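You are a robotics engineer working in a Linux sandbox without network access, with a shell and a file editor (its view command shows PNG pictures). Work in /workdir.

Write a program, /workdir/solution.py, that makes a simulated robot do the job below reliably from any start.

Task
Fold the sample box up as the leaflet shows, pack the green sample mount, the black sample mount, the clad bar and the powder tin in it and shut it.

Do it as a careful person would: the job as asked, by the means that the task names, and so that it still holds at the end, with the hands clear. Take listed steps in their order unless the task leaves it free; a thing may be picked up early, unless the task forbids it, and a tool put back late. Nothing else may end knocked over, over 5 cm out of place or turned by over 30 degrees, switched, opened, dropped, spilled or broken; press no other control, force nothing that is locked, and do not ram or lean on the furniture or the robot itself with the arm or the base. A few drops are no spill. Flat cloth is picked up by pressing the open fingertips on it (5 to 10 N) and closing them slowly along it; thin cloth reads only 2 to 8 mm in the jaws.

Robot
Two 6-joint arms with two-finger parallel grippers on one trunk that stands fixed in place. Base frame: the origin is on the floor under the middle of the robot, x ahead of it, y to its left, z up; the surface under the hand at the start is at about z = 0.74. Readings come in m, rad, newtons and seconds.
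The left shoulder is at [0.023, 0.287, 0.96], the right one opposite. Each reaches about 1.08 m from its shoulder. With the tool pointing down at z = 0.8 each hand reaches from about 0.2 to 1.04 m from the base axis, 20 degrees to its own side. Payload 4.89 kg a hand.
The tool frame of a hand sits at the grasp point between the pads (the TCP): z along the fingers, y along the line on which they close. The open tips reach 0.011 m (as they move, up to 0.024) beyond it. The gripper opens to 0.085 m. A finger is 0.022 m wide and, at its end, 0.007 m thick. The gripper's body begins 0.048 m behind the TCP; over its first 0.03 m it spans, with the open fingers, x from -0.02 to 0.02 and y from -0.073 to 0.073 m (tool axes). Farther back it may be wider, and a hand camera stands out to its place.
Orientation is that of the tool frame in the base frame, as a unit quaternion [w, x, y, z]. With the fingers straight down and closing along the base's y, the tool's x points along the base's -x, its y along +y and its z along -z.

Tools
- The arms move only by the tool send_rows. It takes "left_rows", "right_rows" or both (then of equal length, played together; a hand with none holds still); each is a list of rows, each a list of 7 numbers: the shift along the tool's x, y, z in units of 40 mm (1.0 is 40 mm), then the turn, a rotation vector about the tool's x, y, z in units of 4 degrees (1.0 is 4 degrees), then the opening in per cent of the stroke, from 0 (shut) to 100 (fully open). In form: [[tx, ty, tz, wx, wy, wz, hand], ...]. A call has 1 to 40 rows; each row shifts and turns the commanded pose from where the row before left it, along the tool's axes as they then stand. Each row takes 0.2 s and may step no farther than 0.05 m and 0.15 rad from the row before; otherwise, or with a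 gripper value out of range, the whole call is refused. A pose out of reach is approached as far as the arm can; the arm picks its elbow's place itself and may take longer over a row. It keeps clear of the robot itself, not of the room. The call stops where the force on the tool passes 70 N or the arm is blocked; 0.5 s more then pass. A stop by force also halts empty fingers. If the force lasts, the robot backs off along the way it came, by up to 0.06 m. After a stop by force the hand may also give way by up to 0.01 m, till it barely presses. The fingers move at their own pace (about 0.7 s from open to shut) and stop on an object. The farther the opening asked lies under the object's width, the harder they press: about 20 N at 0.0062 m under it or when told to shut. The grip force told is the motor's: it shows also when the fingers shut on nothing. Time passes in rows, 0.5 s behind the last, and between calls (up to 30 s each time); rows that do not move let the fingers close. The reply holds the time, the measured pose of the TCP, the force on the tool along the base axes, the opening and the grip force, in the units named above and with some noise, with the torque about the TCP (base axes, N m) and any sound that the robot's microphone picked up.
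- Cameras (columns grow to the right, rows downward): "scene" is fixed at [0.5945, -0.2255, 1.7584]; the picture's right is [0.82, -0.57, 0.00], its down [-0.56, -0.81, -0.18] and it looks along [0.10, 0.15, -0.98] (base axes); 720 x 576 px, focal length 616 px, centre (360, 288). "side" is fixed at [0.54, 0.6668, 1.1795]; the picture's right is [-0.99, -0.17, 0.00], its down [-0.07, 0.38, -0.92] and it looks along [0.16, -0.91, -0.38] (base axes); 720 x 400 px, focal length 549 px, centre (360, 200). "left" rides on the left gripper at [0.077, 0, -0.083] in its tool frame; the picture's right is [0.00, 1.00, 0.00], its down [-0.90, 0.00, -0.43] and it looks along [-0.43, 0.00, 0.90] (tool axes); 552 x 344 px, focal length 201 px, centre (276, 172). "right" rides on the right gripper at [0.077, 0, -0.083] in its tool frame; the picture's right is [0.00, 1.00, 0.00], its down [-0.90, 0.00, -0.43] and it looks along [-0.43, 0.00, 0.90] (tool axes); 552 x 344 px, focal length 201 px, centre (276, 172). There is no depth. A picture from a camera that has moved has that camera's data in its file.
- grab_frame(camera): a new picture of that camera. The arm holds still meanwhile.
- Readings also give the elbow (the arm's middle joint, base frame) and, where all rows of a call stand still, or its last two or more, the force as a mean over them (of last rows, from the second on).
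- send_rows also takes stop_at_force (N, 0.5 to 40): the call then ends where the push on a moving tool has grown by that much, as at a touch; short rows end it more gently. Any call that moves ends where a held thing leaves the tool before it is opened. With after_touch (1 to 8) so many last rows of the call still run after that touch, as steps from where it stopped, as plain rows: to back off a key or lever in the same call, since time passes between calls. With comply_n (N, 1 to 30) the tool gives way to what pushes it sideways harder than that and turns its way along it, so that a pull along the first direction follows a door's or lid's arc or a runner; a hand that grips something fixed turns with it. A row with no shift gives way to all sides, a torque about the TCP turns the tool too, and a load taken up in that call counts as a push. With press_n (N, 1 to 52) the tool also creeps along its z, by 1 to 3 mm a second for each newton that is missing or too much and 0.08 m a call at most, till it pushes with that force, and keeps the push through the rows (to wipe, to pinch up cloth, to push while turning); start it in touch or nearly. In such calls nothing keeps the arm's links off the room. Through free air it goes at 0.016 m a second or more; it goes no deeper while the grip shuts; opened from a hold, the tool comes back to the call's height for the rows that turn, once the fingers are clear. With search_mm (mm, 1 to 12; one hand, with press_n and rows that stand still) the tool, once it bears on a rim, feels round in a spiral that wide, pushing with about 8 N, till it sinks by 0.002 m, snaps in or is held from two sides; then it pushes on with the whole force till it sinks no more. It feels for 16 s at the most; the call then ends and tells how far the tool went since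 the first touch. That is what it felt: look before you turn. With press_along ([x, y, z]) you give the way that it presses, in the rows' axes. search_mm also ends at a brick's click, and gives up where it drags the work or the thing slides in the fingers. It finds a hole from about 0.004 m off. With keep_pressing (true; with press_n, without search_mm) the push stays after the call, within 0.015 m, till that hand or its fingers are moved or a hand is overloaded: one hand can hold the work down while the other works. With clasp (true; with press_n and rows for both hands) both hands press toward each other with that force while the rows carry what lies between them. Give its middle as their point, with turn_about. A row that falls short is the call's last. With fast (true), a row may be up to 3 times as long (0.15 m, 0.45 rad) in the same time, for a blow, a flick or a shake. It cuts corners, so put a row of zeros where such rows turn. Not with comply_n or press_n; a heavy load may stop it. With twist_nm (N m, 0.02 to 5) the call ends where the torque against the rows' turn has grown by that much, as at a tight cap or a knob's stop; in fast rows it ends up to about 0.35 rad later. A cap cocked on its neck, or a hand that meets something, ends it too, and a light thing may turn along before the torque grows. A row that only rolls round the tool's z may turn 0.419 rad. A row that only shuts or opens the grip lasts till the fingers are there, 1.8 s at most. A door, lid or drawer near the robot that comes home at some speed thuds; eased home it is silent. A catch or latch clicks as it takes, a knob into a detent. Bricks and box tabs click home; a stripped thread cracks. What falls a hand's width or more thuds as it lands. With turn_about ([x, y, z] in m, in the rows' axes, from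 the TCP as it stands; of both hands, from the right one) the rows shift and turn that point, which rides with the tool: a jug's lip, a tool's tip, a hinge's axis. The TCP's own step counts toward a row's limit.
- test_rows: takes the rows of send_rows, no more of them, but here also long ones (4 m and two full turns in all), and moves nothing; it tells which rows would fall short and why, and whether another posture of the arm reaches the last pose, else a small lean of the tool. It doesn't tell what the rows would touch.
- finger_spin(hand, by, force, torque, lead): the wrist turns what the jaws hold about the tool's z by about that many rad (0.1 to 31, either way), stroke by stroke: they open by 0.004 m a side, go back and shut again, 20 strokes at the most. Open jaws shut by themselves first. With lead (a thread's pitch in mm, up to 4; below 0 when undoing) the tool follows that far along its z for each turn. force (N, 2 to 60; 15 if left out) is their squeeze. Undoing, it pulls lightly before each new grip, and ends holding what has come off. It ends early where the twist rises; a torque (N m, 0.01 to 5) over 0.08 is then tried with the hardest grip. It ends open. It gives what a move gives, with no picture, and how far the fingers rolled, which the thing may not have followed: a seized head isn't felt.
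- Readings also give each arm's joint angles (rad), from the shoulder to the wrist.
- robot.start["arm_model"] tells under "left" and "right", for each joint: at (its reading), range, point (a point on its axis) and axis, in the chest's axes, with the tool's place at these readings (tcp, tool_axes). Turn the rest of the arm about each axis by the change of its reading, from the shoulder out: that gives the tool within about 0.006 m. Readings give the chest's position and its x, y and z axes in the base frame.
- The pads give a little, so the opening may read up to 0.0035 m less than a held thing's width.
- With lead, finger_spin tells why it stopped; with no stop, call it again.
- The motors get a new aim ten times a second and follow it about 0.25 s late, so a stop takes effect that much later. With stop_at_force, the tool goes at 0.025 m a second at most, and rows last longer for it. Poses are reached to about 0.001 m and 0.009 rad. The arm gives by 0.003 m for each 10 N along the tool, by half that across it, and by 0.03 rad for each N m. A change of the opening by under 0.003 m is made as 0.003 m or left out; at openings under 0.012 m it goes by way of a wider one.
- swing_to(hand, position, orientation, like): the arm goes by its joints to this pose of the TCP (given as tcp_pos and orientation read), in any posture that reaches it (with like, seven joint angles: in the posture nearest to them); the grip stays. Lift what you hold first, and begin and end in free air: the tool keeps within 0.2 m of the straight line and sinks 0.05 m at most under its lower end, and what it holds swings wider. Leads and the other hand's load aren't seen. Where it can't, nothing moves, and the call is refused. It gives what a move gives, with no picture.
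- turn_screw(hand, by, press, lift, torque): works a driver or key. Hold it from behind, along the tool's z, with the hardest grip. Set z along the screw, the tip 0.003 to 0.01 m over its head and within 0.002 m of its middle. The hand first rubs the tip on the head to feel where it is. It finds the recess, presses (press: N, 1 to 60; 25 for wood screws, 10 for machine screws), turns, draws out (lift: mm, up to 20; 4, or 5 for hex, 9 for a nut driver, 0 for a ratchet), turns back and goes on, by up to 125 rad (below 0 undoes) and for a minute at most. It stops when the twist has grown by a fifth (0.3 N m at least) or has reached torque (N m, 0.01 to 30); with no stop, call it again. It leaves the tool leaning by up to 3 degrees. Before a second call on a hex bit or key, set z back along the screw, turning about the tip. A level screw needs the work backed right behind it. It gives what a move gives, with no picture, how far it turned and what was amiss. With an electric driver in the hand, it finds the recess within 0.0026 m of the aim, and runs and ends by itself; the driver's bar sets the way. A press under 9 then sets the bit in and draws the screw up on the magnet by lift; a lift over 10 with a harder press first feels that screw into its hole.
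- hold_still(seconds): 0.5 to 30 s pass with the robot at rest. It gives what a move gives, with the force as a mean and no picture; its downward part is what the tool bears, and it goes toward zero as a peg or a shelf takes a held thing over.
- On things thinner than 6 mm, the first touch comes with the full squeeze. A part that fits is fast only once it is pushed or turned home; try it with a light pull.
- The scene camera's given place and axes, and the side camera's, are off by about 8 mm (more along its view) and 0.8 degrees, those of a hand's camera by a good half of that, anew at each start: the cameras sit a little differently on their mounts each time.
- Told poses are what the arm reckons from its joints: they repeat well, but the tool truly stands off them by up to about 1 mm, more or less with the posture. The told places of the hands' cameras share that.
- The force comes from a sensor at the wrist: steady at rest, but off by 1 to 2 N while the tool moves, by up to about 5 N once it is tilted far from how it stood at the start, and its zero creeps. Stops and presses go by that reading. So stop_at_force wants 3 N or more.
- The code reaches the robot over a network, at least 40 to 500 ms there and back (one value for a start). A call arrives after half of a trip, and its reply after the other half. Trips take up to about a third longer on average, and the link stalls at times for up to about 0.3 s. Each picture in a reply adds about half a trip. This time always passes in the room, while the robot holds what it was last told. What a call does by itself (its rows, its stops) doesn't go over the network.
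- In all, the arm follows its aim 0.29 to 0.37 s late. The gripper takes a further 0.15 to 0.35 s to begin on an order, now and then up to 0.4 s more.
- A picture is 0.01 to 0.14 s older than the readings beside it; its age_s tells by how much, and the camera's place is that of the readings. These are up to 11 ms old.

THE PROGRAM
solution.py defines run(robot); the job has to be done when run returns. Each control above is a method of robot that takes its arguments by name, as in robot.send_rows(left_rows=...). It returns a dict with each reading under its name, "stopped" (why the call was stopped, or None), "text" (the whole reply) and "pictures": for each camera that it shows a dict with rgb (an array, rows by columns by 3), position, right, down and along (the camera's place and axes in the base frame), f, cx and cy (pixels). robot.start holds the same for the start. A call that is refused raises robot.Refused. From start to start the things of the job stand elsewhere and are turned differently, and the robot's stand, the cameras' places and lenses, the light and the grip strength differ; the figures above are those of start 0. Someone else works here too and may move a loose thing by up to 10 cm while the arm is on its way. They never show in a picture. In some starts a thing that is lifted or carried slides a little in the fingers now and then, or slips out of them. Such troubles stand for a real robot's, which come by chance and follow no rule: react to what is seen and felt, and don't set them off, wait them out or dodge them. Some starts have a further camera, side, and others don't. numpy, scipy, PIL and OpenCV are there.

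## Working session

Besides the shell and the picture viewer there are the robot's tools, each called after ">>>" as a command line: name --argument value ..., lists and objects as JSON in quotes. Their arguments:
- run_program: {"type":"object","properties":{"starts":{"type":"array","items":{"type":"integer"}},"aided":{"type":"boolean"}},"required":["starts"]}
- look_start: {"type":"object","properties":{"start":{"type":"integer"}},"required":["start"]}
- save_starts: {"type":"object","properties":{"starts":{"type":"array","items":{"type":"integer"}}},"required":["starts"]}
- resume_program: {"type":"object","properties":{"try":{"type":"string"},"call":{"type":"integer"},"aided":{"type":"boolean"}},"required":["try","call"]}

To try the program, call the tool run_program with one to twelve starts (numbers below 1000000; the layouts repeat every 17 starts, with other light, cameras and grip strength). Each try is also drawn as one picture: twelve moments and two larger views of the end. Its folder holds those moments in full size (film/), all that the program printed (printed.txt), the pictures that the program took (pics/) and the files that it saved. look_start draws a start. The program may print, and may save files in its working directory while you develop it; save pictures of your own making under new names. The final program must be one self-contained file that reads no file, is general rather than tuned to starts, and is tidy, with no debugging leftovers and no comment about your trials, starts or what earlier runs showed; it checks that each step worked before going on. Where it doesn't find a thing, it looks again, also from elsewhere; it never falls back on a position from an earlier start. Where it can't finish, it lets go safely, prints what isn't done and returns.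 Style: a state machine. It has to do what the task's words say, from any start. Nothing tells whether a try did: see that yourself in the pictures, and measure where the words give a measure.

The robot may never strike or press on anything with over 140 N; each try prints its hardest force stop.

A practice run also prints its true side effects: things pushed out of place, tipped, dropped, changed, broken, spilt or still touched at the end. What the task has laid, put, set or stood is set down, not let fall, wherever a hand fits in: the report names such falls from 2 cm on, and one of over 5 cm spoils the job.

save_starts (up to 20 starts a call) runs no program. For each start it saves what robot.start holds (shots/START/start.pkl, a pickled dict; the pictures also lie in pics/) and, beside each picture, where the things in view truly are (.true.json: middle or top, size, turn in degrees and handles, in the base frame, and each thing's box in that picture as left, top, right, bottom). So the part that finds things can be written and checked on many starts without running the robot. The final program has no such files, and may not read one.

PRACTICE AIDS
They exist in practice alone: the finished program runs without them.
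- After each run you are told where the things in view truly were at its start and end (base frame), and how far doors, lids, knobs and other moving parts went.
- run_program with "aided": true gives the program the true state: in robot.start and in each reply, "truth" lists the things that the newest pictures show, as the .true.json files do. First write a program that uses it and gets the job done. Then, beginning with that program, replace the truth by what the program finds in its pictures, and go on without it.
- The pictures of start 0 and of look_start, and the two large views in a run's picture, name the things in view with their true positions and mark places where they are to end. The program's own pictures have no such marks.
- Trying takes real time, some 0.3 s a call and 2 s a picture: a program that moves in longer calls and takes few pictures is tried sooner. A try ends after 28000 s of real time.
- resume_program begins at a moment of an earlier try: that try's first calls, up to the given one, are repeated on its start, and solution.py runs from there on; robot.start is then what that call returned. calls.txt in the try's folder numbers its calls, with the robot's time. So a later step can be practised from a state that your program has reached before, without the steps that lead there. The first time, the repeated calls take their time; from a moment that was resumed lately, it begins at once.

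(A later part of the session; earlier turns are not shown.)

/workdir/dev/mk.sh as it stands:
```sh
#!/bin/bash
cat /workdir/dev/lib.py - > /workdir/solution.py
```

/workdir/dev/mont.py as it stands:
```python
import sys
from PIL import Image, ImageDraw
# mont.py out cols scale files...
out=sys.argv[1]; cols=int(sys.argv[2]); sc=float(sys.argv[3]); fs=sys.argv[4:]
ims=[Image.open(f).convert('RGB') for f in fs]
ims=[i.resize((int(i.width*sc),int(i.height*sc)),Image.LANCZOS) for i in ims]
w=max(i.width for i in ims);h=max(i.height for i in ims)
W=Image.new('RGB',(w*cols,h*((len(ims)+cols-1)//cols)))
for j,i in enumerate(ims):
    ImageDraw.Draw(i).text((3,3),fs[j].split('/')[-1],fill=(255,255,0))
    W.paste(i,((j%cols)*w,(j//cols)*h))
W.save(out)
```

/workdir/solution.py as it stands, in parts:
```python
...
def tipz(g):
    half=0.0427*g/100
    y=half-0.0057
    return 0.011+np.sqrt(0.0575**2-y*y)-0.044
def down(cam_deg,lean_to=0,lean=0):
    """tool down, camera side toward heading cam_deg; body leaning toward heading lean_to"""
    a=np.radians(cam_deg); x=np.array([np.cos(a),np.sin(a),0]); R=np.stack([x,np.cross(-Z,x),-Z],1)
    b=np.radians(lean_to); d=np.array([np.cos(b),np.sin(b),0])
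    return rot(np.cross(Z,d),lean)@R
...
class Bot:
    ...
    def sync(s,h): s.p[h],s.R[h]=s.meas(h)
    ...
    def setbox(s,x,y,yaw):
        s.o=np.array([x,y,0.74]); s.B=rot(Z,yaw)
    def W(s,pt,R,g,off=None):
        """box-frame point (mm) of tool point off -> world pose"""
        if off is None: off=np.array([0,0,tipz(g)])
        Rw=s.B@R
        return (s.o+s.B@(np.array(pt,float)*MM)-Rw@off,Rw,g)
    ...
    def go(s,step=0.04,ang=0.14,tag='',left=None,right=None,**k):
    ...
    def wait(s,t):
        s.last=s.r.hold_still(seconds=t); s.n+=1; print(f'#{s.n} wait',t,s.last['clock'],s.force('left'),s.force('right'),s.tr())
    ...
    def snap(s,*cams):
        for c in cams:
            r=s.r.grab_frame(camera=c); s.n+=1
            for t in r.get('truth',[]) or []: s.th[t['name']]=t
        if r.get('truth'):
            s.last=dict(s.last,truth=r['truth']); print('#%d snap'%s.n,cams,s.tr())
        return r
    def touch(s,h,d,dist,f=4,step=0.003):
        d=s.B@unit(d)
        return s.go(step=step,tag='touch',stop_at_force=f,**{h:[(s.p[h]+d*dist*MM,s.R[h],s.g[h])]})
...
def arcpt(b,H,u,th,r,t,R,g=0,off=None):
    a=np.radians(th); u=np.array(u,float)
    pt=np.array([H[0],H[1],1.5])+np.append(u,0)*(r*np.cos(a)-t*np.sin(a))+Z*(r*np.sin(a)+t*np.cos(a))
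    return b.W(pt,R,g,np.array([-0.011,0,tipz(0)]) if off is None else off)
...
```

View /workdir/start0/pics/000_scene.png

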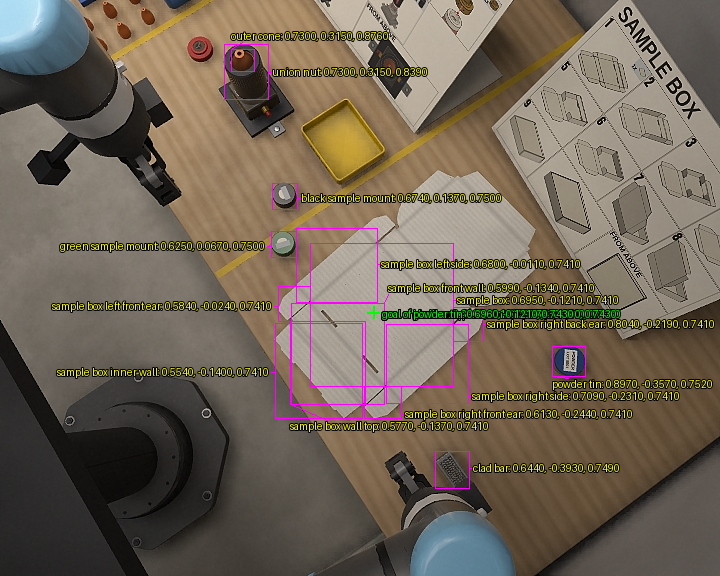

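```bash
cd /workdir; ls runs/002_start8 runs/002_start8/pics pics; python3 - <<'E'
import json
t=json.load(open('shots/8/pics/000_scene.true.json'))
for x in (t if isinstance(t,list) else t['things']):
    print({k:v for k,v in x.items() if k!='box'})
E
cat runs/010_start8/printed.txt | tail -20; cat runs/009_start8/calls.txt | head -40
```

```text
pics:

runs/002_start8:
calls.txt
film
film.png
pics
printed.txt
solution.py

runs/002_start8/pics:
000_left.json
000_left.png
000_right.json
000_right.png
000_scene.json
000_scene.png
000_side.json
000_side.png
003_right.json
003_right.png
006_right.json
006_right.png
008_right.json
008_right.png
010_right.json
010_right.png
017_right.json
017_right.png
019_right.json
019_right.png
022_right.json
022_right.png
024_right.json
024_right.png
026_right.json
026_right.png
029_right.json
029_right.png
031_right.json
031_right.png
034_right.json
034_right.png
036_right.json
036_right.png
038_right.json
038_right.png
041_right.json
041_right.png
043_right.json
043_right.png
{'name': 'sample box', 'centre': [0.57, -0.135, 0.741], 'size': [0.183, 0.153, 0.003], 'yaw': -77.0, 'tilt': 0, 'foot_top_z': [0.74, 0.743]}
{'name': 'green sample mount', 'centre': [0.594, 0.137, 0.75], 'size': [0.04, 0.04, 0.02], 'yaw': -100.0, 'tilt': 0, 'foot_top_z': [0.74, 0.76]}
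{'name': 'sample box inside', 'top': [0.572, -0.135, 0.743], 'size': [0.156, 0.116], 'yaw': -77.0}
{'name': 'black sample mount', 'centre': [0.541, 0.054, 0.75], 'size': [0.04, 0.04, 0.02], 'yaw': -107.0, 'tilt': 0, 'foot_top_z': [0.74, 0.76]}
{'name': 'clad bar', 'centre': [0.534, -0.432, 0.749], 'size': [0.06, 0.028, 0.018], 'yaw': -110.0, 'tilt': 0, 'foot_top_z': [0.74, 0.758]}
{'name': 'powder tin', 'centre': [0.74, -0.37, 0.752], 'size': [0.047, 0.047, 0.024], 'yaw': -47.0, 'tilt': 0, 'foot_top_z': [0.74, 0.764]}
{'name': 'outer cone', 'centre': [0.63, 0.315, 0.876], 'size': [0.044, 0.044, 0.034], 'yaw': -90.0, 'tilt': 0, 'foot_top_z': [0.859, 0.893]}
{'name': 'sample box right front ear', 'centre': [0.501, -0.265, 0.741], 'handles': [[0.482, -0.265, 0.741]], 'moves': 'turns', 'axis': [-0.23, 0.97, 0.0], 'pivot': [0.525, -0.261, 0.741], 'now': 0.0, 'shut_open': [90.0, 0.0]}
{'name': 'union nut', 'centre': [0.63, 0.315, 0.839], 'size': [0.058, 0.058, 0.071], 'yaw': -90.0, 'tilt': 0, 'foot_top_z': [0.804, 0.875]}
{'name': 'sample box inner wall', 'centre': [0.432, -0.167, 0.741], 'handles': [[0.422, -0.17, 0.741]], 'moves': 'turns', 'axis': [-0.23, 0.97, 0.0], 'pivot': [0.451, -0.163, 0.741], 'now': 0.0, 'shut_open': [90.0, 0.0]}
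{'name': 'sample box right side', 'centre': [0.596, -0.243, 0.741], 'moves': 'turns', 'axis': [-0.97, -0.23, 0.0], 'pivot': [0.591, -0.224, 0.741], 'now': 0.0, 'shut_open': [90.0, 0.0]}
{'name': 'sample box wall top', 'centre': [0.454, -0.162, 0.741], 'moves': 'turns', 'axis': [-0.23, 0.97, 0.0], 'pivot': [0.458, -0.161, 0.741], 'now': 0.0, 'shut_open': [90.0, 0.0]}
{'name': 'sample box front wall', 'centre': [0.476, -0.157, 0.741], 'moves': 'turns', 'axis': [-0.23, 0.97, 0.0], 'pivot': [0.496, -0.153, 0.741], 'now': -0.0, 'shut_open': [90.0, 0.0]}
{'name': 'sample box left side', 'centre': [0.545, -0.027, 0.741], 'moves': 'turns', 'axis': [0.97, 0.23, 0.0], 'pivot': [0.549, -0.046, 0.741], 'now': 0.0, 'shut_open': [90.0, 0.0]}
{'name': 'sample box left back ear', 'centre': [0.638, -0.005, 0.741], 'handles': [[0.655, -0.009, 0.741]], 'moves': 'turns', 'axis': [0.23, -0.97, 0.0], 'pivot': [0.616, -0.009, 0.741], 'now': 0.0, 'shut_open': [90.0, 0.0]}
{'name': 'scrap tray', 'centre': [0.71, 0.16, 0.752], 'size': [0.12, 0.1, 0.025], 'yaw': -90.0, 'tilt': 0, 'foot_top_z': [0.74, 0.765]}
#1 rel | l F [-0.5  0.   0. ] | r tip [ -2.2 -28.5  64.7] e [ -1.3   1.5 -12.8] 0.3 F [ 0.1 -0.1  0.2] o 0.0 T [ 0. -1.  1.] -77 0 lbe:80 lfe:82 ls:74 rbe:73 rfe:73 rs:76
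#2  | l tip [-159.2   20.3   70.3] e [0.9 0.2 0.3] 0.2 F [ 0.3 -0.1 -0.1] o 0.0 | r F [-0.2 -0.4  0.6] T [ 0. -1.  1.] -77 0 lbe:80 lfe:82 ls:74 rbe:73 rfe:73 rs:76
#3  | l F [ 0.5 -0.4 -0.1] | r tip [ 35.4 -24.7   8.5] e [0.6 0.4 0.5] 0.5 F [0.7 0.2 1.1] o 0.0 T [ 0. -1.  1.] -77 0 lbe:80 lfe:82 ls:74 rbe:73 rfe:73 rs:76
#4 press [ 35.6 -24.8   4.5] [-9.6  0.7 36.2] []
#5 pry | l tip [-168.3   20.5    0.5] e [-3.5  0.5  0.3] 0.8 F [-9.3  1.5  1.4] o 0.0 | r F [-4.6  0.3 34.7] T [1. 0. 1.] -77 0 lbe:80 lfe:82 ls:74 rbe:73 rfe:73 rs:76
#6 pry | l tip [-147.1   19.9   50.5] e [ 0.4 -0.1  0.5] 0.3 F [-0.4 -0.2 -0.5] o 0.0 | r F [-1.5 -0.3 34.5] T [ 2. -0.  1.] -77 0 lbe:80 lfe:82 ls:74 rbe:73 rfe:73 rs:76
#7 front | l tip [-133.5   20.3   54.8] e [0.2 0.3 0.6] 0.3 F [-0.2 -0.1 -0.4] o 0.0 | r F [-0.9 -0.3 33.8] T [ 2. -0.  1.] -77 0 lbe:80 lfe:82 ls:74 rbe:73 rfe:73 rs:76
#8 front60 | l tip [-122.5   20.5   58.8] e [-0.6  0.5  0.9] 0.3 F [-0.6 -0.1 -0.4] o 0.0 | r F [-1.3 -0.5 34.3] T [ 2. -0.  1.] -77 0 lbe:80 lfe:82 ls:74 rbe:73 rfe:73 rs:76
#9 front70 | l tip [-111.5   20.4   63.8] e [0.1 0.5 0.8] 0.3 F [-0.8 -0.  -0.3] o 0.0 | r F [-1.1 -0.2 34.1] T [ 2. -0.  1.] -77 0 lbe:80 lfe:82 ls:74 rbe:73 rfe:72 rs:76
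#10 front80 | l tip [-100.4   20.4   66.3] e [0.1 0.4 0. ] 0.3 F [-0.4  0.1 -0.4] o 0.0 | r F [-1.  -0.2 34.2] T [ 2. -0.  1.] -77 0 lbe:80 lfe:82 ls:74 rbe:73 rfe:72 rs:76
#11 front90 | l tip [-89.   20.4  67.6] e [0.1 0.4 0.1] 0.2 F [-0.2  0.6 -0.1] o 0.0 | r F [-1.1  0.1 33.9] T [ 2. -0.  1.] -77 0 lbe:80 lfe:82 ls:74 rbe:73 rfe:72 rs:76
#13 snap ('right', 'scene') T [ 2. -0.  1.] -77 0 lbe:80 lfe:82 ls:74 rbe:73 rfe:72 rs:76
#14 roll | l tip [-78.7  20.   70.2] e [0.4 0.  0.2] 0.3 F [-0.4  0.4 -0.5] o 0.0 | r F [-1.  -0.1 34.1] T [ 2. -0.  1.] -77 0 lbe:80 lfe:82 ls:74 rbe:73 rfe:72 rs:76
#15 roll | l tip [-71.   20.6  68. ] e [ 0.2  0.7 -0. ] 0.3 F [-0.4 -0.2 -0.1] o 0.0 | r F [-0.9 -0.2 34. ] T [ 2. -0.  1.] -77 0 lbe:80 lfe:82 ls:74 rbe:73 rfe:72 rs:76
#16 roll | l tip [-62.4  20.4  62.9] e [ 0.7  0.4 -0.1] 0.2 F [-0.3  0.1 -0.1] o 0.0 | r F [-0.7 -0.3 33.6] T [ 2. -0.  1.] -77 0 lbe:80 lfe:82 ls:74 rbe:73 rfe:72 rs:76
#17 roll | l tip [-56.3  20.4  56.4] e [0.8 0.5 0.4] 0.3 F [-0.3  0.1 -0.1] o 0.0 | r F [-0.9 -0.6 33.8] T [ 2. -0.  1.] -77 0 lbe:80 lfe:82 ls:74 rbe:73 rfe:72 rs:76
#18 roll | l tip [-53.8  20.5  48.6] e [ 0.3  0.5 -0.4] 0.2 F [-0.1  0.3 -0.2] o 0.0 | r F [-0.8 -0.1 34.1] T [ 2. -0.  1.] -77 0 lbe:80 lfe:82 ls:74 rbe:73 rfe:72 rs:76
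#19 roll | l tip [-52.6  20.8  42.7] e [ 0.5  0.7 -0.3] 0.2 F [-0.2  0.   0.3] o 0.0 | r F [-1.2 -0.2 34.1] T [ 2. -0.  1.] -77 0 lbe:80 lfe:82 ls:74 rbe:73 rfe:72 rs:76
#21 snap ('right', 'scene') T [ 2. -0.  1.] -77 0 lbe:80 lfe:82 ls:74 rbe:73 rfe:72 rs:76
1 3.5 s send_rows
2 6.5 s send_rows
3 8.7 s send_rows
4 11.8 s send_rows
5 15.2 s send_rows
6 20.4 s send_rows
7 27.2 s hold_still
8 30.3 s send_rows
9 35.3 s send_rows
10 37.9 s send_rows
11 43.5 s send_rows
12 46.0 s send_rows
13 46.4 s grab_frame
14 50.5 s send_rows
15 53.1 s send_rows
16 55.3 s send_rows
17 58.3 s send_rows
18 61.7 s send_rows
19 66.9 s send_rows
20 73.7 s hold_still
21 75.9 s send_rows
22 82.2 s send_rows
23 84.8 s send_rows
24 90.7 s send_rows
25 93.3 s send_rows
26 93.6 s grab_frame
27 94.1 s grab_frame
```

```bash
cd /workdir; python3 - <<'E'
from PIL import Image
im=Image.open('start0/pics/000_scene.png')
import glob
fs=sorted(glob.glob('runs/002_start8/pics/0*_right.png'))
print(fs)
E
python3 dev/mont.py /tmp/m.png 4 0.5 runs/002_start8/pics/0*_right.png
```

```text
['runs/002_start8/pics/000_right.png', 'runs/002_start8/pics/003_right.png', 'runs/002_start8/pics/006_right.png', 'runs/002_start8/pics/008_right.png', 'runs/002_start8/pics/010_right.png', 'runs/002_start8/pics/017_right.png', 'runs/002_start8/pics/019_right.png', 'runs/002_start8/pics/022_right.png', 'runs/002_start8/pics/024_right.png', 'runs/002_start8/pics/026_right.png', 'runs/002_start8/pics/029_right.png', 'runs/002_start8/pics/031_right.png', 'runs/002_start8/pics/034_right.png', 'runs/002_start8/pics/036_right.png', 'runs/002_start8/pics/038_right.png', 'runs/002_start8/pics/041_right.png', 'runs/002_start8/pics/043_right.png']
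```

View /tmp/m.png

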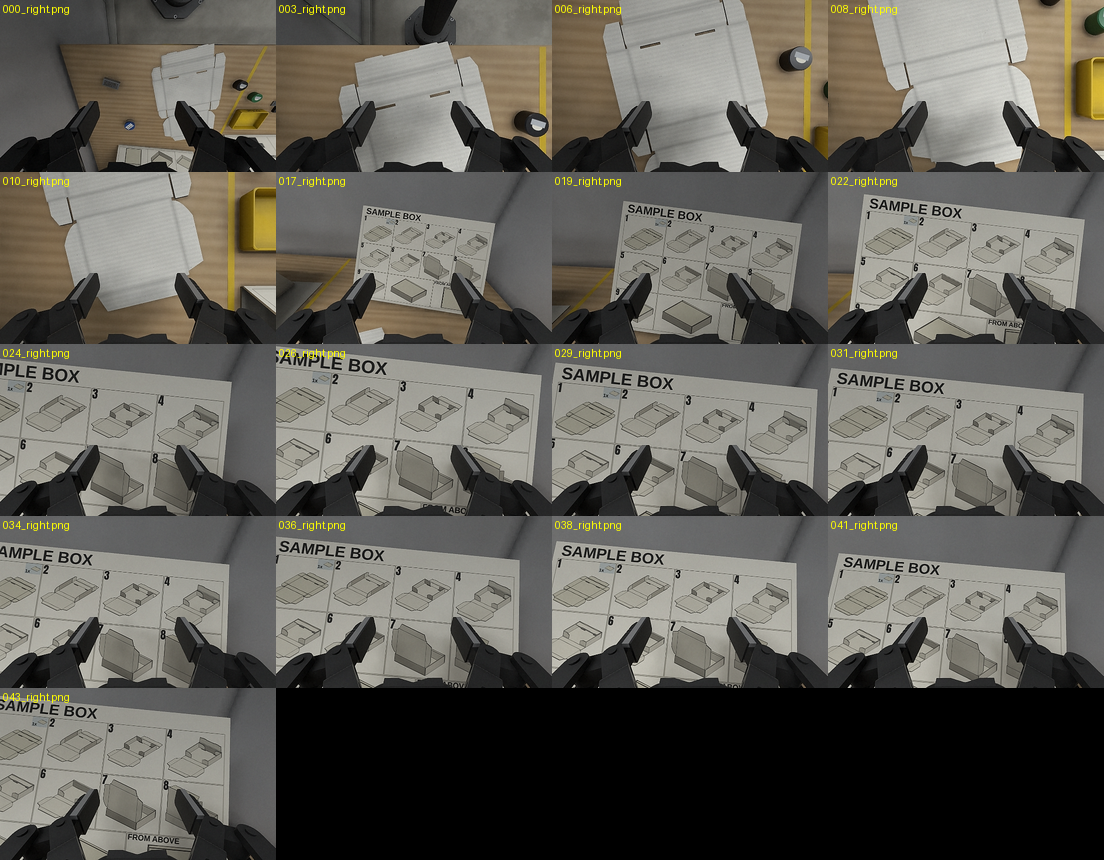

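```bash
cd /workdir; cat runs/010_start8/calls.txt | sed -n 26,34p; tail -25 runs/010_start8/solution.py; dev/mk.sh <<'E'
def run(robot):
    b=Bot(robot); b.setbox(0.5727,-0.1355,13.3)
    h='left'; y=20
    R=down(180); off=np.array([-0.011,0,tipz(0)])
    P=lambda x,z:b.W([x,y,z],R,0,off)
    b.go(**{h:[P(-164,6),3,P(-164,0.0)]})
    b.touch(h,[1,0,0],10,4)
    al=[float(v) for v in b.R[h].T@(b.B@X)]
    b.go(tag='pre',press_n=16,press_along=al,**{h:[(b.p[h],b.R[h],0)]*4})
    for i in range(3):
        b.sync(h) if 0 else None
        b.go(tag='lift',step=0.003,press_n=16,press_along=al,**{h:[(b.p[h]+Z*0.015,b.R[h],0)]})
    b.snap('scene','left')
E
```

```text
26 93.6 s grab_frame
27 94.1 s grab_frame
28 95.7 s send_rows
29 99.2 s send_rows
30 103.0 s send_rows
31 105.2 s send_rows
32 108.2 s send_rows
33 114.0 s send_rows
34 118.2 s send_rows
    b.go(tag='ear',**{h:[b.W(E(0,20)+up,R,0),20,b.W(E(0,20),R,0),10]+[b.W(E(th),R,0) for th in np.linspace(0,top,11)]})
    b.go(tag='ear',**{h:[15,b.W(E(120),R,0),b.W(E(90),R,0),b.W(E(70),R,0),b.W(E(70)+up,R,0)]})
def release(b,h,up=60):
    b.rel(h,[0,0,up+15]); b.sync(h)
def front(b,h,y=20):
    H=(-76.5,y);u=(-1,0)
    R=pry(b,h,H,u,83,6,40)
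    off=np.array([-0.011,0,tipz(0)])
    P=lambda x,z:b.W([x,y,z],R,0,off)
    b.go(tag='front',**{h:[10,P(-150,56),P(-165,50),20,P(-165,12),10,P(-145,14)]+[arcpt(b,H,u,th,70,-1.5,R) for th in (30,40,50)]})
    for th in (60,70,80,90):
        b.go(tag='front%d'%th,**{h:[6,arcpt(b,H,u,th,66,-1.5,R)]})
    return R
def run(robot):
    b=Bot(robot); b.setbox(0.5727,-0.1355,13.3)
    release(b,'right')
    b.go(left=[b.W([-60,100,90],down(120),0),b.W([-160,20,70],down(180),0)])
    hold(b,'right',35,-25,-60,15,cam=-90)
    R=front(b,'left')
    b.snap('right','scene')
    off=np.array([-0.011,0,tipz(0)])
    P=lambda x,z:b.W([x,20,z],R,0,off)
    for x,z in [(-68,70),(-60,68),(-52,63),(-46,56),(-43,49),(-42,43)]:
        b.go(tag='roll',left=[4,P(x,z)])
    b.snap('right','scene')
```

>>> resume_program --try "010_start8" --call 31 --aided true

```text
start 8: the program ran to its end; ended at 118 s after 8 calls; force stops 0; side effects: lab box is still touched; lab box inner is still touched; picture: runs/011_start8/film.png
truly, at the start (base frame, m): sample box middle [0.57, -0.135, 0.741], turned -77.0 degrees; green sample mount middle [0.594, 0.137, 0.75], turned -100.0 degrees; sample box inside top [0.572, -0.135, 0.743], turned -77.0 degrees; black sample mount middle [0.541, 0.054, 0.75], turned -107.0 degrees; clad bar middle [0.534, -0.432, 0.749], turned -110.0 degrees; powder tin middle [0.74, -0.37, 0.752], turned -47.0 degrees; outer cone middle [0.63, 0.315, 0.876], turned -90.0 degrees; sample box right front ear middle [0.501, -0.265, 0.741], turned to 0.0 degrees (shut 90.0, open 0.0); union nut middle [0.63, 0.315, 0.839], turned -90.0 degrees; sample box inner wall middle [0.432, -0.167, 0.741], turned to 0.0 degrees (shut 90.0, open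 0.0); sample box right side middle [0.596, -0.243, 0.741], turned to 0.0 degrees (shut 90.0, open 0.0); sample box wall top middle [0.454, -0.162, 0.741], turned to 0.0 degrees (shut 90.0, open 0.0); sample box front wall middle [0.476, -0.157, 0.741], turned to -0.0 degrees (shut 90.0, open 0.0); sample box left side middle [0.545, -0.027, 0.741], turned to 0.0 degrees (shut 90.0, open 0.0); sample box left back ear middle [0.638, -0.005, 0.741], turned to 0.0 degrees (shut 90.0, open 0.0); scrap tray middle [0.71, 0.16, 0.752], turned -90.0 degrees
truly, at the end (base frame, m): sample box middle [0.577, -0.135, 0.741], turned -77.0 degrees; green sample mount middle [0.594, 0.137, 0.75], turned -100.0 degrees; sample box inside top [0.578, -0.135, 0.743], turned -77.0 degrees; black sample mount middle [0.541, 0.054, 0.75], turned -107.0 degrees; clad bar middle [0.534, -0.432, 0.749], turned -110.0 degrees; powder tin middle [0.74, -0.37, 0.752], turned -47.0 degrees; sample box inner wall middle [0.448, -0.165, 0.773], turned to 10.7 degrees (shut 90.0, open 0.0); sample box right back ear middle [0.671, -0.191, 0.765], turned to 73.7 degrees (shut 90.0, open 0.0); sample box wall top middle [0.464, -0.161, 0.758], turned to 12.3 degrees (shut 90.0, open 0.0); sample box back wall middle [0.67, -0.114, 0.741], turned to 0.2 degrees (shut 90.0, open 0.0); sample box right side middle [0.598, -0.229, 0.761], turned to 76.6 degrees (shut 90.0, open 0.0); sample box front wall middle [0.484, -0.156, 0.749], turned to 21.3 degrees (shut 90.0, open 0.0); sample box left front ear middle [0.486, -0.081, 0.767], turned to 82.1 degrees (shut 90.0, open 0.0); sample box left back ear middle [0.634, -0.045, 0.766], turned to 80.9 degrees (shut 90.0, open 0.0); sample box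 right front ear middle [0.515, -0.225, 0.766], turned to 73.0 degrees (shut 90.0, open 0.0); sample box left side middle [0.555, -0.041, 0.76], turned to 74.8 degrees (shut 90.0, open 0.0)
truly, parts that move: sample box right front ear turns from 90 (shut) to 0 (open) degrees: 0 at the start, 0 to 73 on the way, 73 at the end; sample box inner wall turns from 90 (shut) to 0 (open) degrees: 0 at the start, 0 to 10.7 on the way, 10.7 at the end; sample box right side turns from 90 (shut) to 0 (open) degrees: 0 at the start, 0 to 76.6 on the way, 76.6 at the end; sample box wall top turns from 90 (shut) to 0 (open) degrees: 0 at the start, 0 to 12.3 on the way, 12.3 at the end; sample box front wall turns from 90 (shut) to 0 (open) degrees: -0 at the start, -0 to 21.3 on the way, 21.3 at the end; sample box left side turns from 90 (shut) to 0 (open) degrees: 0 at the start, 0 to 74.8 on the way, 74.8 at the end; sample box left back ear turns from 90 (shut) to 0 (open) degrees: 0 at the start, 0 to 80.9 on the way, 80.9 at the end; sample box right back ear turns from 90 (shut) to 0 (open) degrees: 73.7 at the start, 73.7 to 73.7 on the way, 73.7 at the end
#1  | l tip [-174.8   20.    -0.1] e [ 0.  -0.  -0.1] 0.4 F [ 0.2 -0.3  0.7] o 0.0 | r F [-9.6  1.1 36.3] T [ 0. -1.  1.] -77 0 lbe:80 lfe:82 ls:74 rbe:73 rfe:73 rs:76
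#2 touch | l tip [-170.1   20.6    0.2] e [-5.2  0.6  0.2] 0.4 F [-0.6  0.4  0.1] o 0.0 | r F [-8.9  0.8 35.7] stopped in row 4 (left hand): the force on the tool changed by as much as was asked; the commanded pose now lies on the row's line, as far along as th T [ 0. -1.  1.] -77 0 lbe:80 lfe:82 ls:74 rbe:73 rfe:73 rs:76
#3 pre | l tip [-167.7   20.3   -0. ] e [ 2.7 -0.4 -0.2] 0.7 F [-12.5   1.8   2.9] o 0.0 | r F [-1.4  0.  33.8] T [ 2. -0.  1.] -77 0 lbe:80 lfe:82 ls:74 rbe:73 rfe:73 rs:76
#4 lift | l tip [-165.    21.1   13. ] e [ 5.4  0.4 -2.2] 0.8 F [-11.3   3.7   0.2] o 0.0 | r F [ 1.1 -0.3 33.2] T [ 3. -0.  1.] -77 0 fw:5 iw:3 lbe:80 lfe:82 ls:74 rbe:73 rfe:73 rs:76 wt:4
#5 lift | l tip [-160.1   20.9   28.8] e [10.2  0.2 -1.4] 0.7 F [-10.5   4.3   1.2] o 0.0 | r F [ 1.8 -0.5 33. ] T [ 3. -0.  1.] -77 0 fw:10 iw:9 lbe:80 lfe:82 ls:74 rbe:73 rfe:73 rs:76 wt:10
#6 lift | l tip [-152.6   20.8   44. ] e [17.6  0.1 -1.2] 0.4 F [-6.   2.1  0.6] o 0.0 | r F [ 2.  -0.7 33.3] T [ 4. -1.  1.] -77 0 fw:21 iw:10 lbe:80 lfe:82 ls:74 rbe:73 rfe:73 rs:76 wt:12
#8 snap ('scene', 'left') T [ 4. -1.  1.] -77 0 fw:21 iw:10 lbe:80 lfe:82 ls:74 rbe:73 rfe:73 rs:76 wt:12
```

```bash
cd /workdir; tail -9 runs/011_start8/calls.txt; dev/mk.sh <<'E'
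def run(robot):
    b=Bot(robot); b.setbox(0.5767,-0.1350,13.3)
    h='left'; y=20
    R=down(180); off=np.array([-0.011,0,tipz(0)])
    P=lambda x,z:b.W([x,y,z],R,0,off)
    for x,z in [(-135,50),(-120,56),(-105,62),(-90,66),(-78,68),(-66,68),(-54,66),(-42,62),(-32,55),(-26,48),(-24,42),(-24,35),(-26,28)]:
        b.go(tag='roll',left=[5,P(x,z)])
    b.snap('right','scene')
    b.go(tag='up',left=[10,P(-24,45),P(-50,70),P(-100,95)])
    b.snap('right','scene')
E
```

```text
31 105.2 s send_rows
32 107.0 s send_rows
33 108.7 s send_rows
34 110.5 s send_rows
35 112.5 s send_rows
36 114.5 s send_rows
37 116.4 s send_rows
38 116.7 s grab_frame
39 117.2 s grab_frame
```

>>> resume_program --try "011_start8" --call 37 --aided true

```text
start 8: the program ran to its end; ended at 142 s after 18 calls; force stops 0; side effects: lab box is still touched; picture: runs/012_start8/film.png
truly, at the start (base frame, m): sample box middle [0.57, -0.135, 0.741], turned -77.0 degrees; green sample mount middle [0.594, 0.137, 0.75], turned -100.0 degrees; sample box inside top [0.572, -0.135, 0.743], turned -77.0 degrees; black sample mount middle [0.541, 0.054, 0.75], turned -107.0 degrees; clad bar middle [0.534, -0.432, 0.749], turned -110.0 degrees; powder tin middle [0.74, -0.37, 0.752], turned -47.0 degrees; outer cone middle [0.63, 0.315, 0.876], turned -90.0 degrees; sample box right front ear middle [0.501, -0.265, 0.741], turned to 0.0 degrees (shut 90.0, open 0.0); union nut middle [0.63, 0.315, 0.839], turned -90.0 degrees; sample box inner wall middle [0.432, -0.167, 0.741], turned to 0.0 degrees (shut 90.0, open 0.0); sample box right side middle [0.596, -0.243, 0.741], turned to 0.0 degrees (shut 90.0, open 0.0); sample box wall top middle [0.454, -0.162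, 0.741], turned to 0.0 degrees (shut 90.0, open 0.0); sample box front wall middle [0.476, -0.157, 0.741], turned to -0.0 degrees (shut 90.0, open 0.0); sample box left side middle [0.545, -0.027, 0.741], turned to 0.0 degrees (shut 90.0, open 0.0); sample box left back ear middle [0.638, -0.005, 0.741], turned to 0.0 degrees (shut 90.0, open 0.0); scrap tray middle [0.71, 0.16, 0.752], turned -90.0 degrees
truly, at the end (base frame, m): sample box middle [0.577, -0.135, 0.741], turned -77.0 degrees; green sample mount middle [0.594, 0.137, 0.75], turned -100.0 degrees; sample box inside top [0.578, -0.135, 0.743], turned -77.0 degrees; black sample mount middle [0.541, 0.054, 0.75], turned -107.0 degrees; clad bar middle [0.534, -0.432, 0.749], turned -110.0 degrees; powder tin middle [0.74, -0.37, 0.752], turned -47.0 degrees; sample box inner wall middle [0.479, -0.158, 0.796], turned to 18.8 degrees (shut 90.0, open 0.0); sample box right back ear middle [0.671, -0.189, 0.764], turned to 73.6 degrees (shut 90.0, open 0.0); sample box back wall middle [0.671, -0.114, 0.741], turned to 0.3 degrees (shut 90.0, open 0.0); sample box wall top middle [0.476, -0.158, 0.774], turned to 33.1 degrees (shut 90.0, open 0.0); sample box right side middle [0.598, -0.227, 0.761], turned to 80.4 degrees (shut 90.0, open 0.0); sample box front wall middle [0.489, -0.155, 0.756], turned to 48.4 degrees (shut 90.0, open 0.0); sample box left front ear middle [0.486, -0.083, 0.765], turned to 82.1 degrees (shut 90.0, open 0.0); sample box left back ear middle [0.635, -0.047, 0.764], turned to 80.9 degrees (shut 90.0, open 0.0); sample box right front ear middle [0.517, -0.222, 0.765], turned to 78.2 degrees (shut 90.0, open 0.0); sample box left side middle [0.555, -0.043, 0.761],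 turned to 79.8 degrees (shut 90.0, open 0.0)
truly, parts that move: sample box right front ear turns from 90 (shut) to 0 (open) degrees: 0 at the start, 0 to 113 on the way, 78.2 at the end; sample box inner wall turns from 90 (shut) to 0 (open) degrees: 0 at the start, 0 to 40.2 on the way, 18.8 at the end; sample box right side turns from 90 (shut) to 0 (open) degrees: 0 at the start, 0 to 82.2 on the way, 80.4 at the end; sample box wall top turns from 90 (shut) to 0 (open) degrees: 0 at the start, 0 to 62.1 on the way, 33.1 at the end; sample box front wall turns from 90 (shut) to 0 (open) degrees: -0 at the start, -0 to 94.2 on the way, 48.4 at the end; sample box left side turns from 90 (shut) to 0 (open) degrees: 0 at the start, 0 to 82.2 on the way, 79.8 at the end; sample box left back ear turns from 90 (shut) to 0 (open) degrees: 0 at the start, 0 to 80.9 on the way, 80.9 at the end; sample box right back ear turns from 90 (shut) to 0 (open) degrees: 73.7 at the start, 73.6 to 73.7 on the way, 73.6 at the end
fe:73 rs:76 wt:48
#3 roll | l tip [-115.4   19.5   62.3] e [ 0.7 -0.5  0.3] 0.4 F [-4.   0.1  0.9] o 0.0 | r F [ 2.  -0.2 33. ] T [ 0. -0.  1.] -77 0 fw:29 iw:13 lbe:80 lfe:82 ls:74 rbe:73 rfe:73 rs:76 wt:58
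#4 roll | l tip [-99.6  19.3  66.7] e [ 1.5 -0.6  0.7] 0.4 F [-3.   0.3  1.2] o 0.0 | r F [ 1.7 -0.6 33.6] T [ 0. -0.  1.] -77 0 fw:42 iw:11 lbe:80 lfe:82 ls:74 rbe:73 rfe:73 rs:76 wt:62
#5 roll | l tip [-87.7  19.2  68.8] e [ 1.3 -0.6  0.8] 0.4 F [-2.8 -0.5  0.5] o 0.0 | r F [ 1.9 -0.6 33.3] T [ 0. -0.  1.] -77 0 fw:54 iw:9 lbe:80 lfe:82 ls:74 rbe:73 rfe:76 rs:74 wt:62
#6 roll | l tip [-75.1  19.2  69.3] e [ 1.9 -0.6  1.3] 0.4 F [-2.4  0.3  1. ] o 0.0 | r F [ 1.7 -0.3 33.7] T [ 0. -0.  1.] -77 0 fw:66 iw:8 lbe:80 lfe:82 ls:74 rbe:73 rfe:81 rs:74 wt:58
#7 roll | l tip [-63.4  19.2  67.1] e [ 1.7 -0.6  1.1] 0.4 F [-2.1 -0.8  1.6] o 0.0 | r F [ 1.8 -0.4 33.4] T [ 0. -0.  1.] -77 0 fw:77 iw:8 lbe:80 lfe:85 ls:74 rbe:73 rfe:86 rs:74 wt:56
#8 roll | l tip [-51.2  19.5  63.3] e [ 1.8 -0.4  1.3] 0.4 F [-2.4 -0.8  1.1] o 0.0 | r F [ 2.1 -0.4 33.2] T [ 0. -0.  1.] -77 0 fw:89 iw:7 lbe:80 lfe:102 ls:75 rbe:73 rfe:102 rs:75 wt:53
#9 roll | l tip [-41.4  19.   57.1] e [ 1.6 -0.9  2.1] 0.4 F [-2.7  0.4  3.4] o 0.0 | r F [ 1.7 -0.  33.4] T [ 0. -0.  1.] -77 0 fw:94 iw:11 lbe:80 lfe:111 ls:77 rbe:73 rfe:111 rs:77 wt:55
#10 roll | l tip [-36.1  19.3  52.1] e [ 0.9 -0.5  4.1] 0.5 F [-3.9 -0.6  5.8] o 0.0 | r F [ 2.  -0.4 33.1] T [ 0. -0.  1.] -77 0 fw:94 iw:17 lbe:80 lfe:112 ls:79 rbe:73 rfe:112 rs:79 wt:57
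#11 roll | l tip [-34.2  18.8  47.6] e [ 0.8 -1.   5.6] 0.4 F [-6.   1.2  9.2] o 0.0 | r F [ 0.4 -1.3 35.6] T [ 0. -0.  1.] -77 0 fw:93 iw:28 lbe:80 lfe:113 ls:79 rbe:73 rfe:113 rs:79 wt:54
#12 roll | l tip [-34.2  18.7  44.3] e [ 0.9 -1.2  9.3] 0.6 F [-4.7  2.3 17.4] o 0.0 | r F [ 0.6 -1.2 35.5] T [ 0. -0.  1.] -77 0 fw:93 iw:35 lbe:80 lfe:112 ls:80 rbe:73 rfe:112 rs:80 wt:52
#13 roll | l tip [-34.2  18.8  43.1] e [ 2.8 -1.  15.1] 0.5 F [-4.4  6.1 29.5] o 0.0 | r F [ 0.9 -2.1 34.9] T [ 0. -0.  1.] -77 0 fw:93 iw:39 lbe:80 lfe:112 ls:81 rbe:73 rfe:112 rs:81 wt:52
#15 snap ('right', 'scene') T [ 0. -0.  1.] -77 0 fw:93 iw:40 lbe:80 lfe:112 ls:82 rbe:73 rfe:112 rs:82 wt:53
#16 up | l tip [-112.2   20.4   80.3] e [ -1.2   0.3 -14.7] 0.4 F [ 0.3  0.2 -0.5] o 0.0 | r F [-0.7 -1.1 36.5] T [ 0. -0.  1.] -77 0 fw:48 iw:18 lbe:80 lfe:82 ls:79 rbe:73 rfe:78 rs:80 wt:33
#18 snap ('right', 'scene') T [ 0. -0.  1.] -77 0 fw:48 iw:18 lbe:80 lfe:82 ls:79 rbe:73 rfe:78 rs:80 wt:33
```

```bash
cd /workdir; head -3 runs/012_start8/printed.txt; ls runs/012_start8/pics; python3 dev/mont.py /tmp/m.png 2 1.0 $(ls runs/012_start8/pics/*_right.png | tail -2)
```

```text
#1 roll | l tip [-147.    19.7   51.6] e [-0.8 -0.3  1.6] 0.5 F [-7.3  3.   3.3] o 0.0 | r F [ 2.  -0.4 33.1] T [ 0. -0.  1.] -77 0 fw:23 iw:13 lbe:80 lfe:82 ls:74 rbe:73 rfe:73 rs:76 wt:23
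#2 roll | l tip [-130.5   19.6   57.3] e [ 0.5 -0.4  1.3] 0.4 F [-4.4  0.7  1.8] o 0.0 | r F [ 1.9 -0.5 33.4] T [ 0. -0.  1.] -77 0 fw:22 iw:13 lbe:80 lfe:82 ls:74 rbe:73 rfe:73 rs:76 wt:48
#3 roll | l tip [-115.4   19.5   62.3] e [ 0.7 -0.5  0.3] 0.4 F [-4.   0.1  0.9] o 0.0 | r F [ 2.  -0.2 33. ] T [ 0. -0.  1.] -77 0 fw:29 iw:13 lbe:80 lfe:82 ls:74 rbe:73 rfe:73 rs:76 wt:58
072_right.json
072_right.png
073_scene.json
073_scene.png
075_right.json
075_right.png
076_scene.json
076_scene.png
```

View /tmp/m.png

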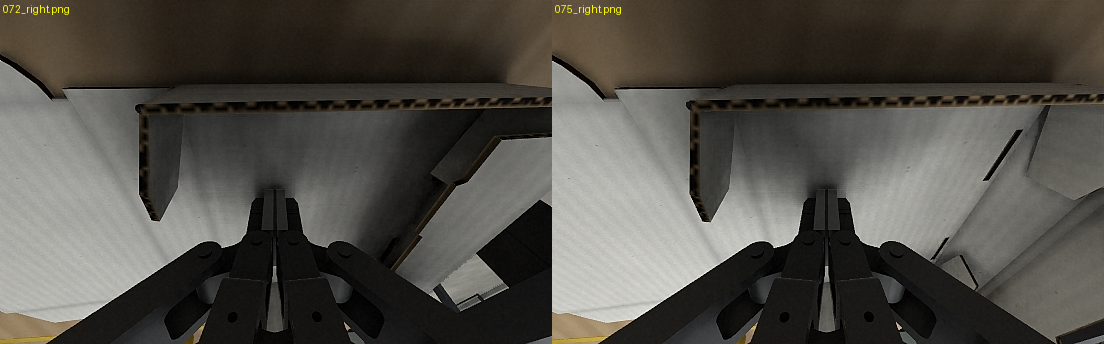

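```bash
cd /workdir; tail -22 runs/007_start8/solution.py; dev/mk.sh <<'E'
def run(robot):
    b=Bot(robot); b.setbox(0.570,-0.135,13.3)
    h='right'; s=-1
    H=(0,s*91.5);u=(0,s)
    R=down(-90); off=np.array([-0.011,0,tipz(0)])
    P=lambda d,z:b.W([0,s*(91.5+d),z],R,0,off)
    A=lambda th:arcpt(b,H,u,th,31,-1.5,R)
    b.snap('scene')
    b.go(tag='side',**{h:[20,P(44,36),P(44,8),8,P(35,10),P(26,22),P(16,27),A(95)]})
    def back(): b.go(tag='REST',**{h:[15,A(100),P(16,30),P(38,30)]})
    b.go(tag='REST',**{h:[15,P(16,30),P(38,27)]})
    b.go(tag='again',**{h:[15,P(16,27),A(95)]}); b.wait(20)
    b.go(tag='REST',**{h:[15,P(16,30),P(38,27)]})
    for top in (130,148):
        for t in (0,0,4,10,25):
            b.go(tag='to %d'%top,**{h:[15,P(16,27),A(100),A(120),A(top)]})
            if t: b.wait(t)
            b.go(tag='REST %d %d'%(top,t),**{h:[15,A(120),A(100),P(20,30)]})
    b.snap('scene')
E
```

```text
    b.go(right=[P(-126,10),P(-118,22),P(-108,27)],step=0.004)
    b.go(right=[P(-93,27)],step=0.004)
    b.go(right=[P(-120,27)],step=0.01)
    b.go(right=[P(-93,27)],step=0.005)
    robot.hold_still(seconds=4)
    b.go(right=[P(-93,27)],step=0.005)
    b.go(right=[P(-120,27)],step=0.01)
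    b.go(right=[P(-93,27),P(-85,27)],step=0.005)
    b.go(right=[P(-110,27)],step=0.01)
    b.go(right=[P(-93,27),P(-78,27)],step=0.005)
    b.snap('left')
    b.go(right=[P(-110,27)],step=0.01)
    b.go(right=[P(-110,27)],step=0.01)
    b.snap('left')
    b.go(right=[P(-110,25,-105)])
    b.go(right=[P(-80,25,-105)],step=0.005)
    b.go(right=[P(-72,25,-90)],step=0.005)
    b.go(right=[P(-72,25,-80)],step=0.005)
    b.go(right=[P(-72,25,-68)],step=0.005)
    b.snap('left')
    b.go(right=[P(-72,25,-110)],step=0.01)
    b.snap('left')
```

>>> resume_program --try "006_start8" --call 14 --aided true

```text
start 8: the program ran to its end; ended at 177 s after 33 calls; force stops 0; side effects: lab box is still touched; picture: runs/013_start8/film.png
truly, at the start (base frame, m): sample box middle [0.57, -0.135, 0.741], turned -77.0 degrees; green sample mount middle [0.594, 0.137, 0.75], turned -100.0 degrees; sample box inside top [0.572, -0.135, 0.743], turned -77.0 degrees; black sample mount middle [0.541, 0.054, 0.75], turned -107.0 degrees; clad bar middle [0.534, -0.432, 0.749], turned -110.0 degrees; powder tin middle [0.74, -0.37, 0.752], turned -47.0 degrees; outer cone middle [0.63, 0.315, 0.876], turned -90.0 degrees; sample box right front ear middle [0.501, -0.265, 0.741], turned to 0.0 degrees (shut 90.0, open 0.0); union nut middle [0.63, 0.315, 0.839], turned -90.0 degrees; sample box inner wall middle [0.432, -0.167, 0.741], turned to 0.0 degrees (shut 90.0, open 0.0); sample box right side middle [0.596, -0.243, 0.741], turned to 0.0 degrees (shut 90.0, open 0.0); sample box wall top middle [0.454, -0.162, 0.741], turned to 0.0 degrees (shut 90.0, open 0.0); sample box front wall middle [0.476, -0.157, 0.741], turned to -0.0 degrees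 (shut 90.0, open 0.0); sample box left side middle [0.545, -0.027, 0.741], turned to 0.0 degrees (shut 90.0, open 0.0); sample box left back ear middle [0.638, -0.005, 0.741], turned to 0.0 degrees (shut 90.0, open 0.0); scrap tray middle [0.71, 0.16, 0.752], turned -90.0 degrees
truly, at the end (base frame, m): sample box middle [0.572, -0.134, 0.741], turned -77.0 degrees; green sample mount middle [0.594, 0.137, 0.75], turned -100.0 degrees; sample box inside top [0.574, -0.134, 0.743], turned -77.0 degrees; black sample mount middle [0.541, 0.054, 0.75], turned -107.0 degrees; clad bar middle [0.534, -0.432, 0.749], turned -110.0 degrees; powder tin middle [0.74, -0.37, 0.752], turned -47.0 degrees; sample box right side middle [0.594, -0.225, 0.761], turned to 84.9 degrees (shut 90.0, open 0.0); sample box left side middle [0.547, -0.026, 0.742], turned to 0.2 degrees (shut 90.0, open 0.0); sample box right front ear middle [0.5, -0.25, 0.761], turned to -6.9 degrees (shut 90.0, open 0.0); sample box front wall middle [0.479, -0.157, 0.742], turned to 0.1 degrees (shut 90.0, open 0.0); sample box right back ear middle [0.687, -0.206, 0.76], turned to -6.9 degrees (shut 90.0, open 0.0); sample box back wall middle [0.666, -0.112, 0.741], turned to 0.2 degrees (shut 90.0, open 0.0); sample box left back ear middle [0.64, -0.005, 0.742], turned to 0.2 degrees (shut 90.0, open 0.0); sample box left front ear middle [0.452, -0.049, 0.742], turned to 0.0 degrees (shut 90.0, open 0.0); sample box wall top middle [0.456, -0.162, 0.742], turned to -0.0 degrees (shut 90.0, open 0.0); sample box inner wall middle [0.435, -0.167, 0.742], turned to -0.0 degrees (shut 90.0, open 0.0)
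truly, parts that move: sample box right front ear turns from 90 (shut) to 0 (open) degrees: 0 at the start, -18.2 to 0 on the way, -6.9 at the end; sample box inner wall turns from 90 (shut) to 0 (open) degrees: 0 at the start, 0 to 0 on the way, -0 at the end; sample box right side turns from 90 (shut) to 0 (open) degrees: 0 at the start, 0 to 142.3 on the way, 84.9 at the end; sample box wall top turns from 90 (shut) to 0 (open) degrees: 0 at the start, 0 to 0 on the way, -0 at the end; sample box front wall turns from 90 (shut) to 0 (open) degrees: -0 at the start, -0 to 0.1 on the way, 0.1 at the end; sample box left side turns from 90 (shut) to 0 (open) degrees: 0 at the start, 0 to 0.2 on the way, 0.2 at the end; sample box left back ear turns from 90 (shut) to 0 (open) degrees: 0 at the start, 0 to 0.2 on the way, 0.2 at the end; sample box back wall turns from 90 (shut) to 0 (open) degrees: 0.1 at the start, 0.1 to 0.2 on the way, 0.2 at the end
 -77 0 rs:128
#16 REST 130 10 | l F [-3.   5.  33.6] | r tip [   0.2 -122.3   29.8] e [ 0.3  0.3 -0.2] 0.2 F [-0.  -0.9  0.8] o 0.0 T [ 2. -0.  1.] -77 0 rs:76
#17 to 130 | l F [-2.8  4.4 33.1] | r tip [  0.3 -84.   26.6] e [ 0.4 -0.1  0.4] 0.5 F [-0.  -4.1  1.3] o 0.0 T [ 2. -0.  1.] -77 0 rs:128
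#18 wait 25 112.3 [-1.7764  4.2219 33.3   ] [ 0.3396 -3.7795  1.2   ] T [ 2. -0.  1.] -77 0 rs:128
#19 REST 130 25 | l F [-1.8  4.1 32.9] | r tip [   0.1 -122.4   29.6] e [ 0.2  0.2 -0.4] 0.2 F [0.3 0.  1.1] o 0.0 T [ 2. -0.  1.] -77 0 rs:76
#20 to 148 | l F [-1.7  4.1 33. ] | r tip [  0.3 -80.2  21.8] e [ 0.3 -2.9  2.6] 0.7 F [ -0.9 -10.2   7.6] o 0.0 T [ 2. -0.  1.] -77 0 rbe:-8 rfe:-8 rs:139
#21 REST 148 0 | l F [-1.7  4.2 32.9] | r tip [  -0.1 -122.3   30. ] e [-0.   0.2 -0. ] 0.3 F [-0.6 -0.1  0.3] o 0.0 T [ 2. -0.  1.] -77 0 rbe:0 rfe:0 rs:79
#22 to 148 | l F [-1.4  4.  32.8] | r tip [  0.3 -80.1  21.7] e [ 0.3 -2.8  2.5] 0.7 F [ -1.4 -10.3   8.9] o 0.0 T [ 2. -0.  1.] -77 0 rbe:-8 rfe:-8 rs:139
#23 REST 148 0 | l F [-1.1  4.1 34.9] | r tip [  -0.3 -122.2   29.4] e [-0.2  0.4 -0.6] 0.2 F [ 0.6 -0.2  1.2] o 0.0 T [ 2. -0.  1.] -77 0 rbe:0 rfe:0 rs:80
#24 to 148 | l F [-1.2  4.4 34.8] | r tip [  0.2 -80.2  21.7] e [ 0.2 -2.9  2.5] 0.7 F [ -0.9 -10.5   6.6] o 0.0 T [ 2. -0.  1.] -77 0 rbe:-8 rfe:-8 rs:139
#25 wait 4 129.4 [-1.5588  4.2732 34.9   ] [-0.255  -8.4685  4.9   ] T [ 2. -0.  1.] -77 0 rbe:-16 rfe:-16 rs:141
#26 REST 148 4 | l F [-1.   4.3 34.9] | r tip [  -0.2 -122.2   29.9] e [-0.1  0.3 -0.1] 0.2 F [0.  0.  1.1] o 0.0 T [ 2. -0.  1.] -77 0 rbe:-4 rfe:-4 rs:83
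#27 to 148 | l F [-1.1  4.4 35. ] | r tip [  0.2 -79.9  21.4] e [ 0.3 -2.6  2.2] 0.7 F [-1.  -9.1  5.8] o 0.0 T [ 2. -0.  1.] -77 0 rbe:-11 rfe:-11 rs:140
#28 wait 10 144.3 [-0.8828  4.5244 34.7   ] [-0.3346 -7.9359  4.6   ] T [ 2. -0.  1.] -77 0 rbe:-17 rfe:-17 rs:141
#29 REST 148 10 | l F [-1.2  4.9 34.9] | r tip [  -0.1 -122.6   30.2] e [0.  0.  0.2] 0.2 F [0.4 0.4 0.2] o 0.0 T [ 2. -0.  1.] -77 0 rbe:-6 rfe:-6 rs:84
#30 to 148 | l F [-1.   4.5 34.5] | r tip [  0.2 -79.3  21.3] e [ 0.3 -2.1  2.1] 0.6 F [-1.1 -8.5  6.7] o 0.0 T [ 2. -0.  1.] -77 0 rbe:-13 rfe:-13 rs:141
#31 wait 25 174.3 [-0.3732  4.5067 34.6   ] [ 0.0158 -6.8884  5.7   ] T [2. 1. 1.] -77 0 rbe:-18 rfe:-18 rs:142
#32 REST 148 25 | l F [-0.7  4.9 35. ] | r tip [  -0.4 -122.3   30.3] e [-0.3  0.3  0.3] 0.2 F [-0.3 -0.3  0.5] o 0.0 T [2. 1. 1.] -77 0 rbe:-6 rfe:-6 rs:84
#33 snap ('scene',) T [2. 1. 1.] -77 0 rbe:-6 rfe:-6 rs:84
```

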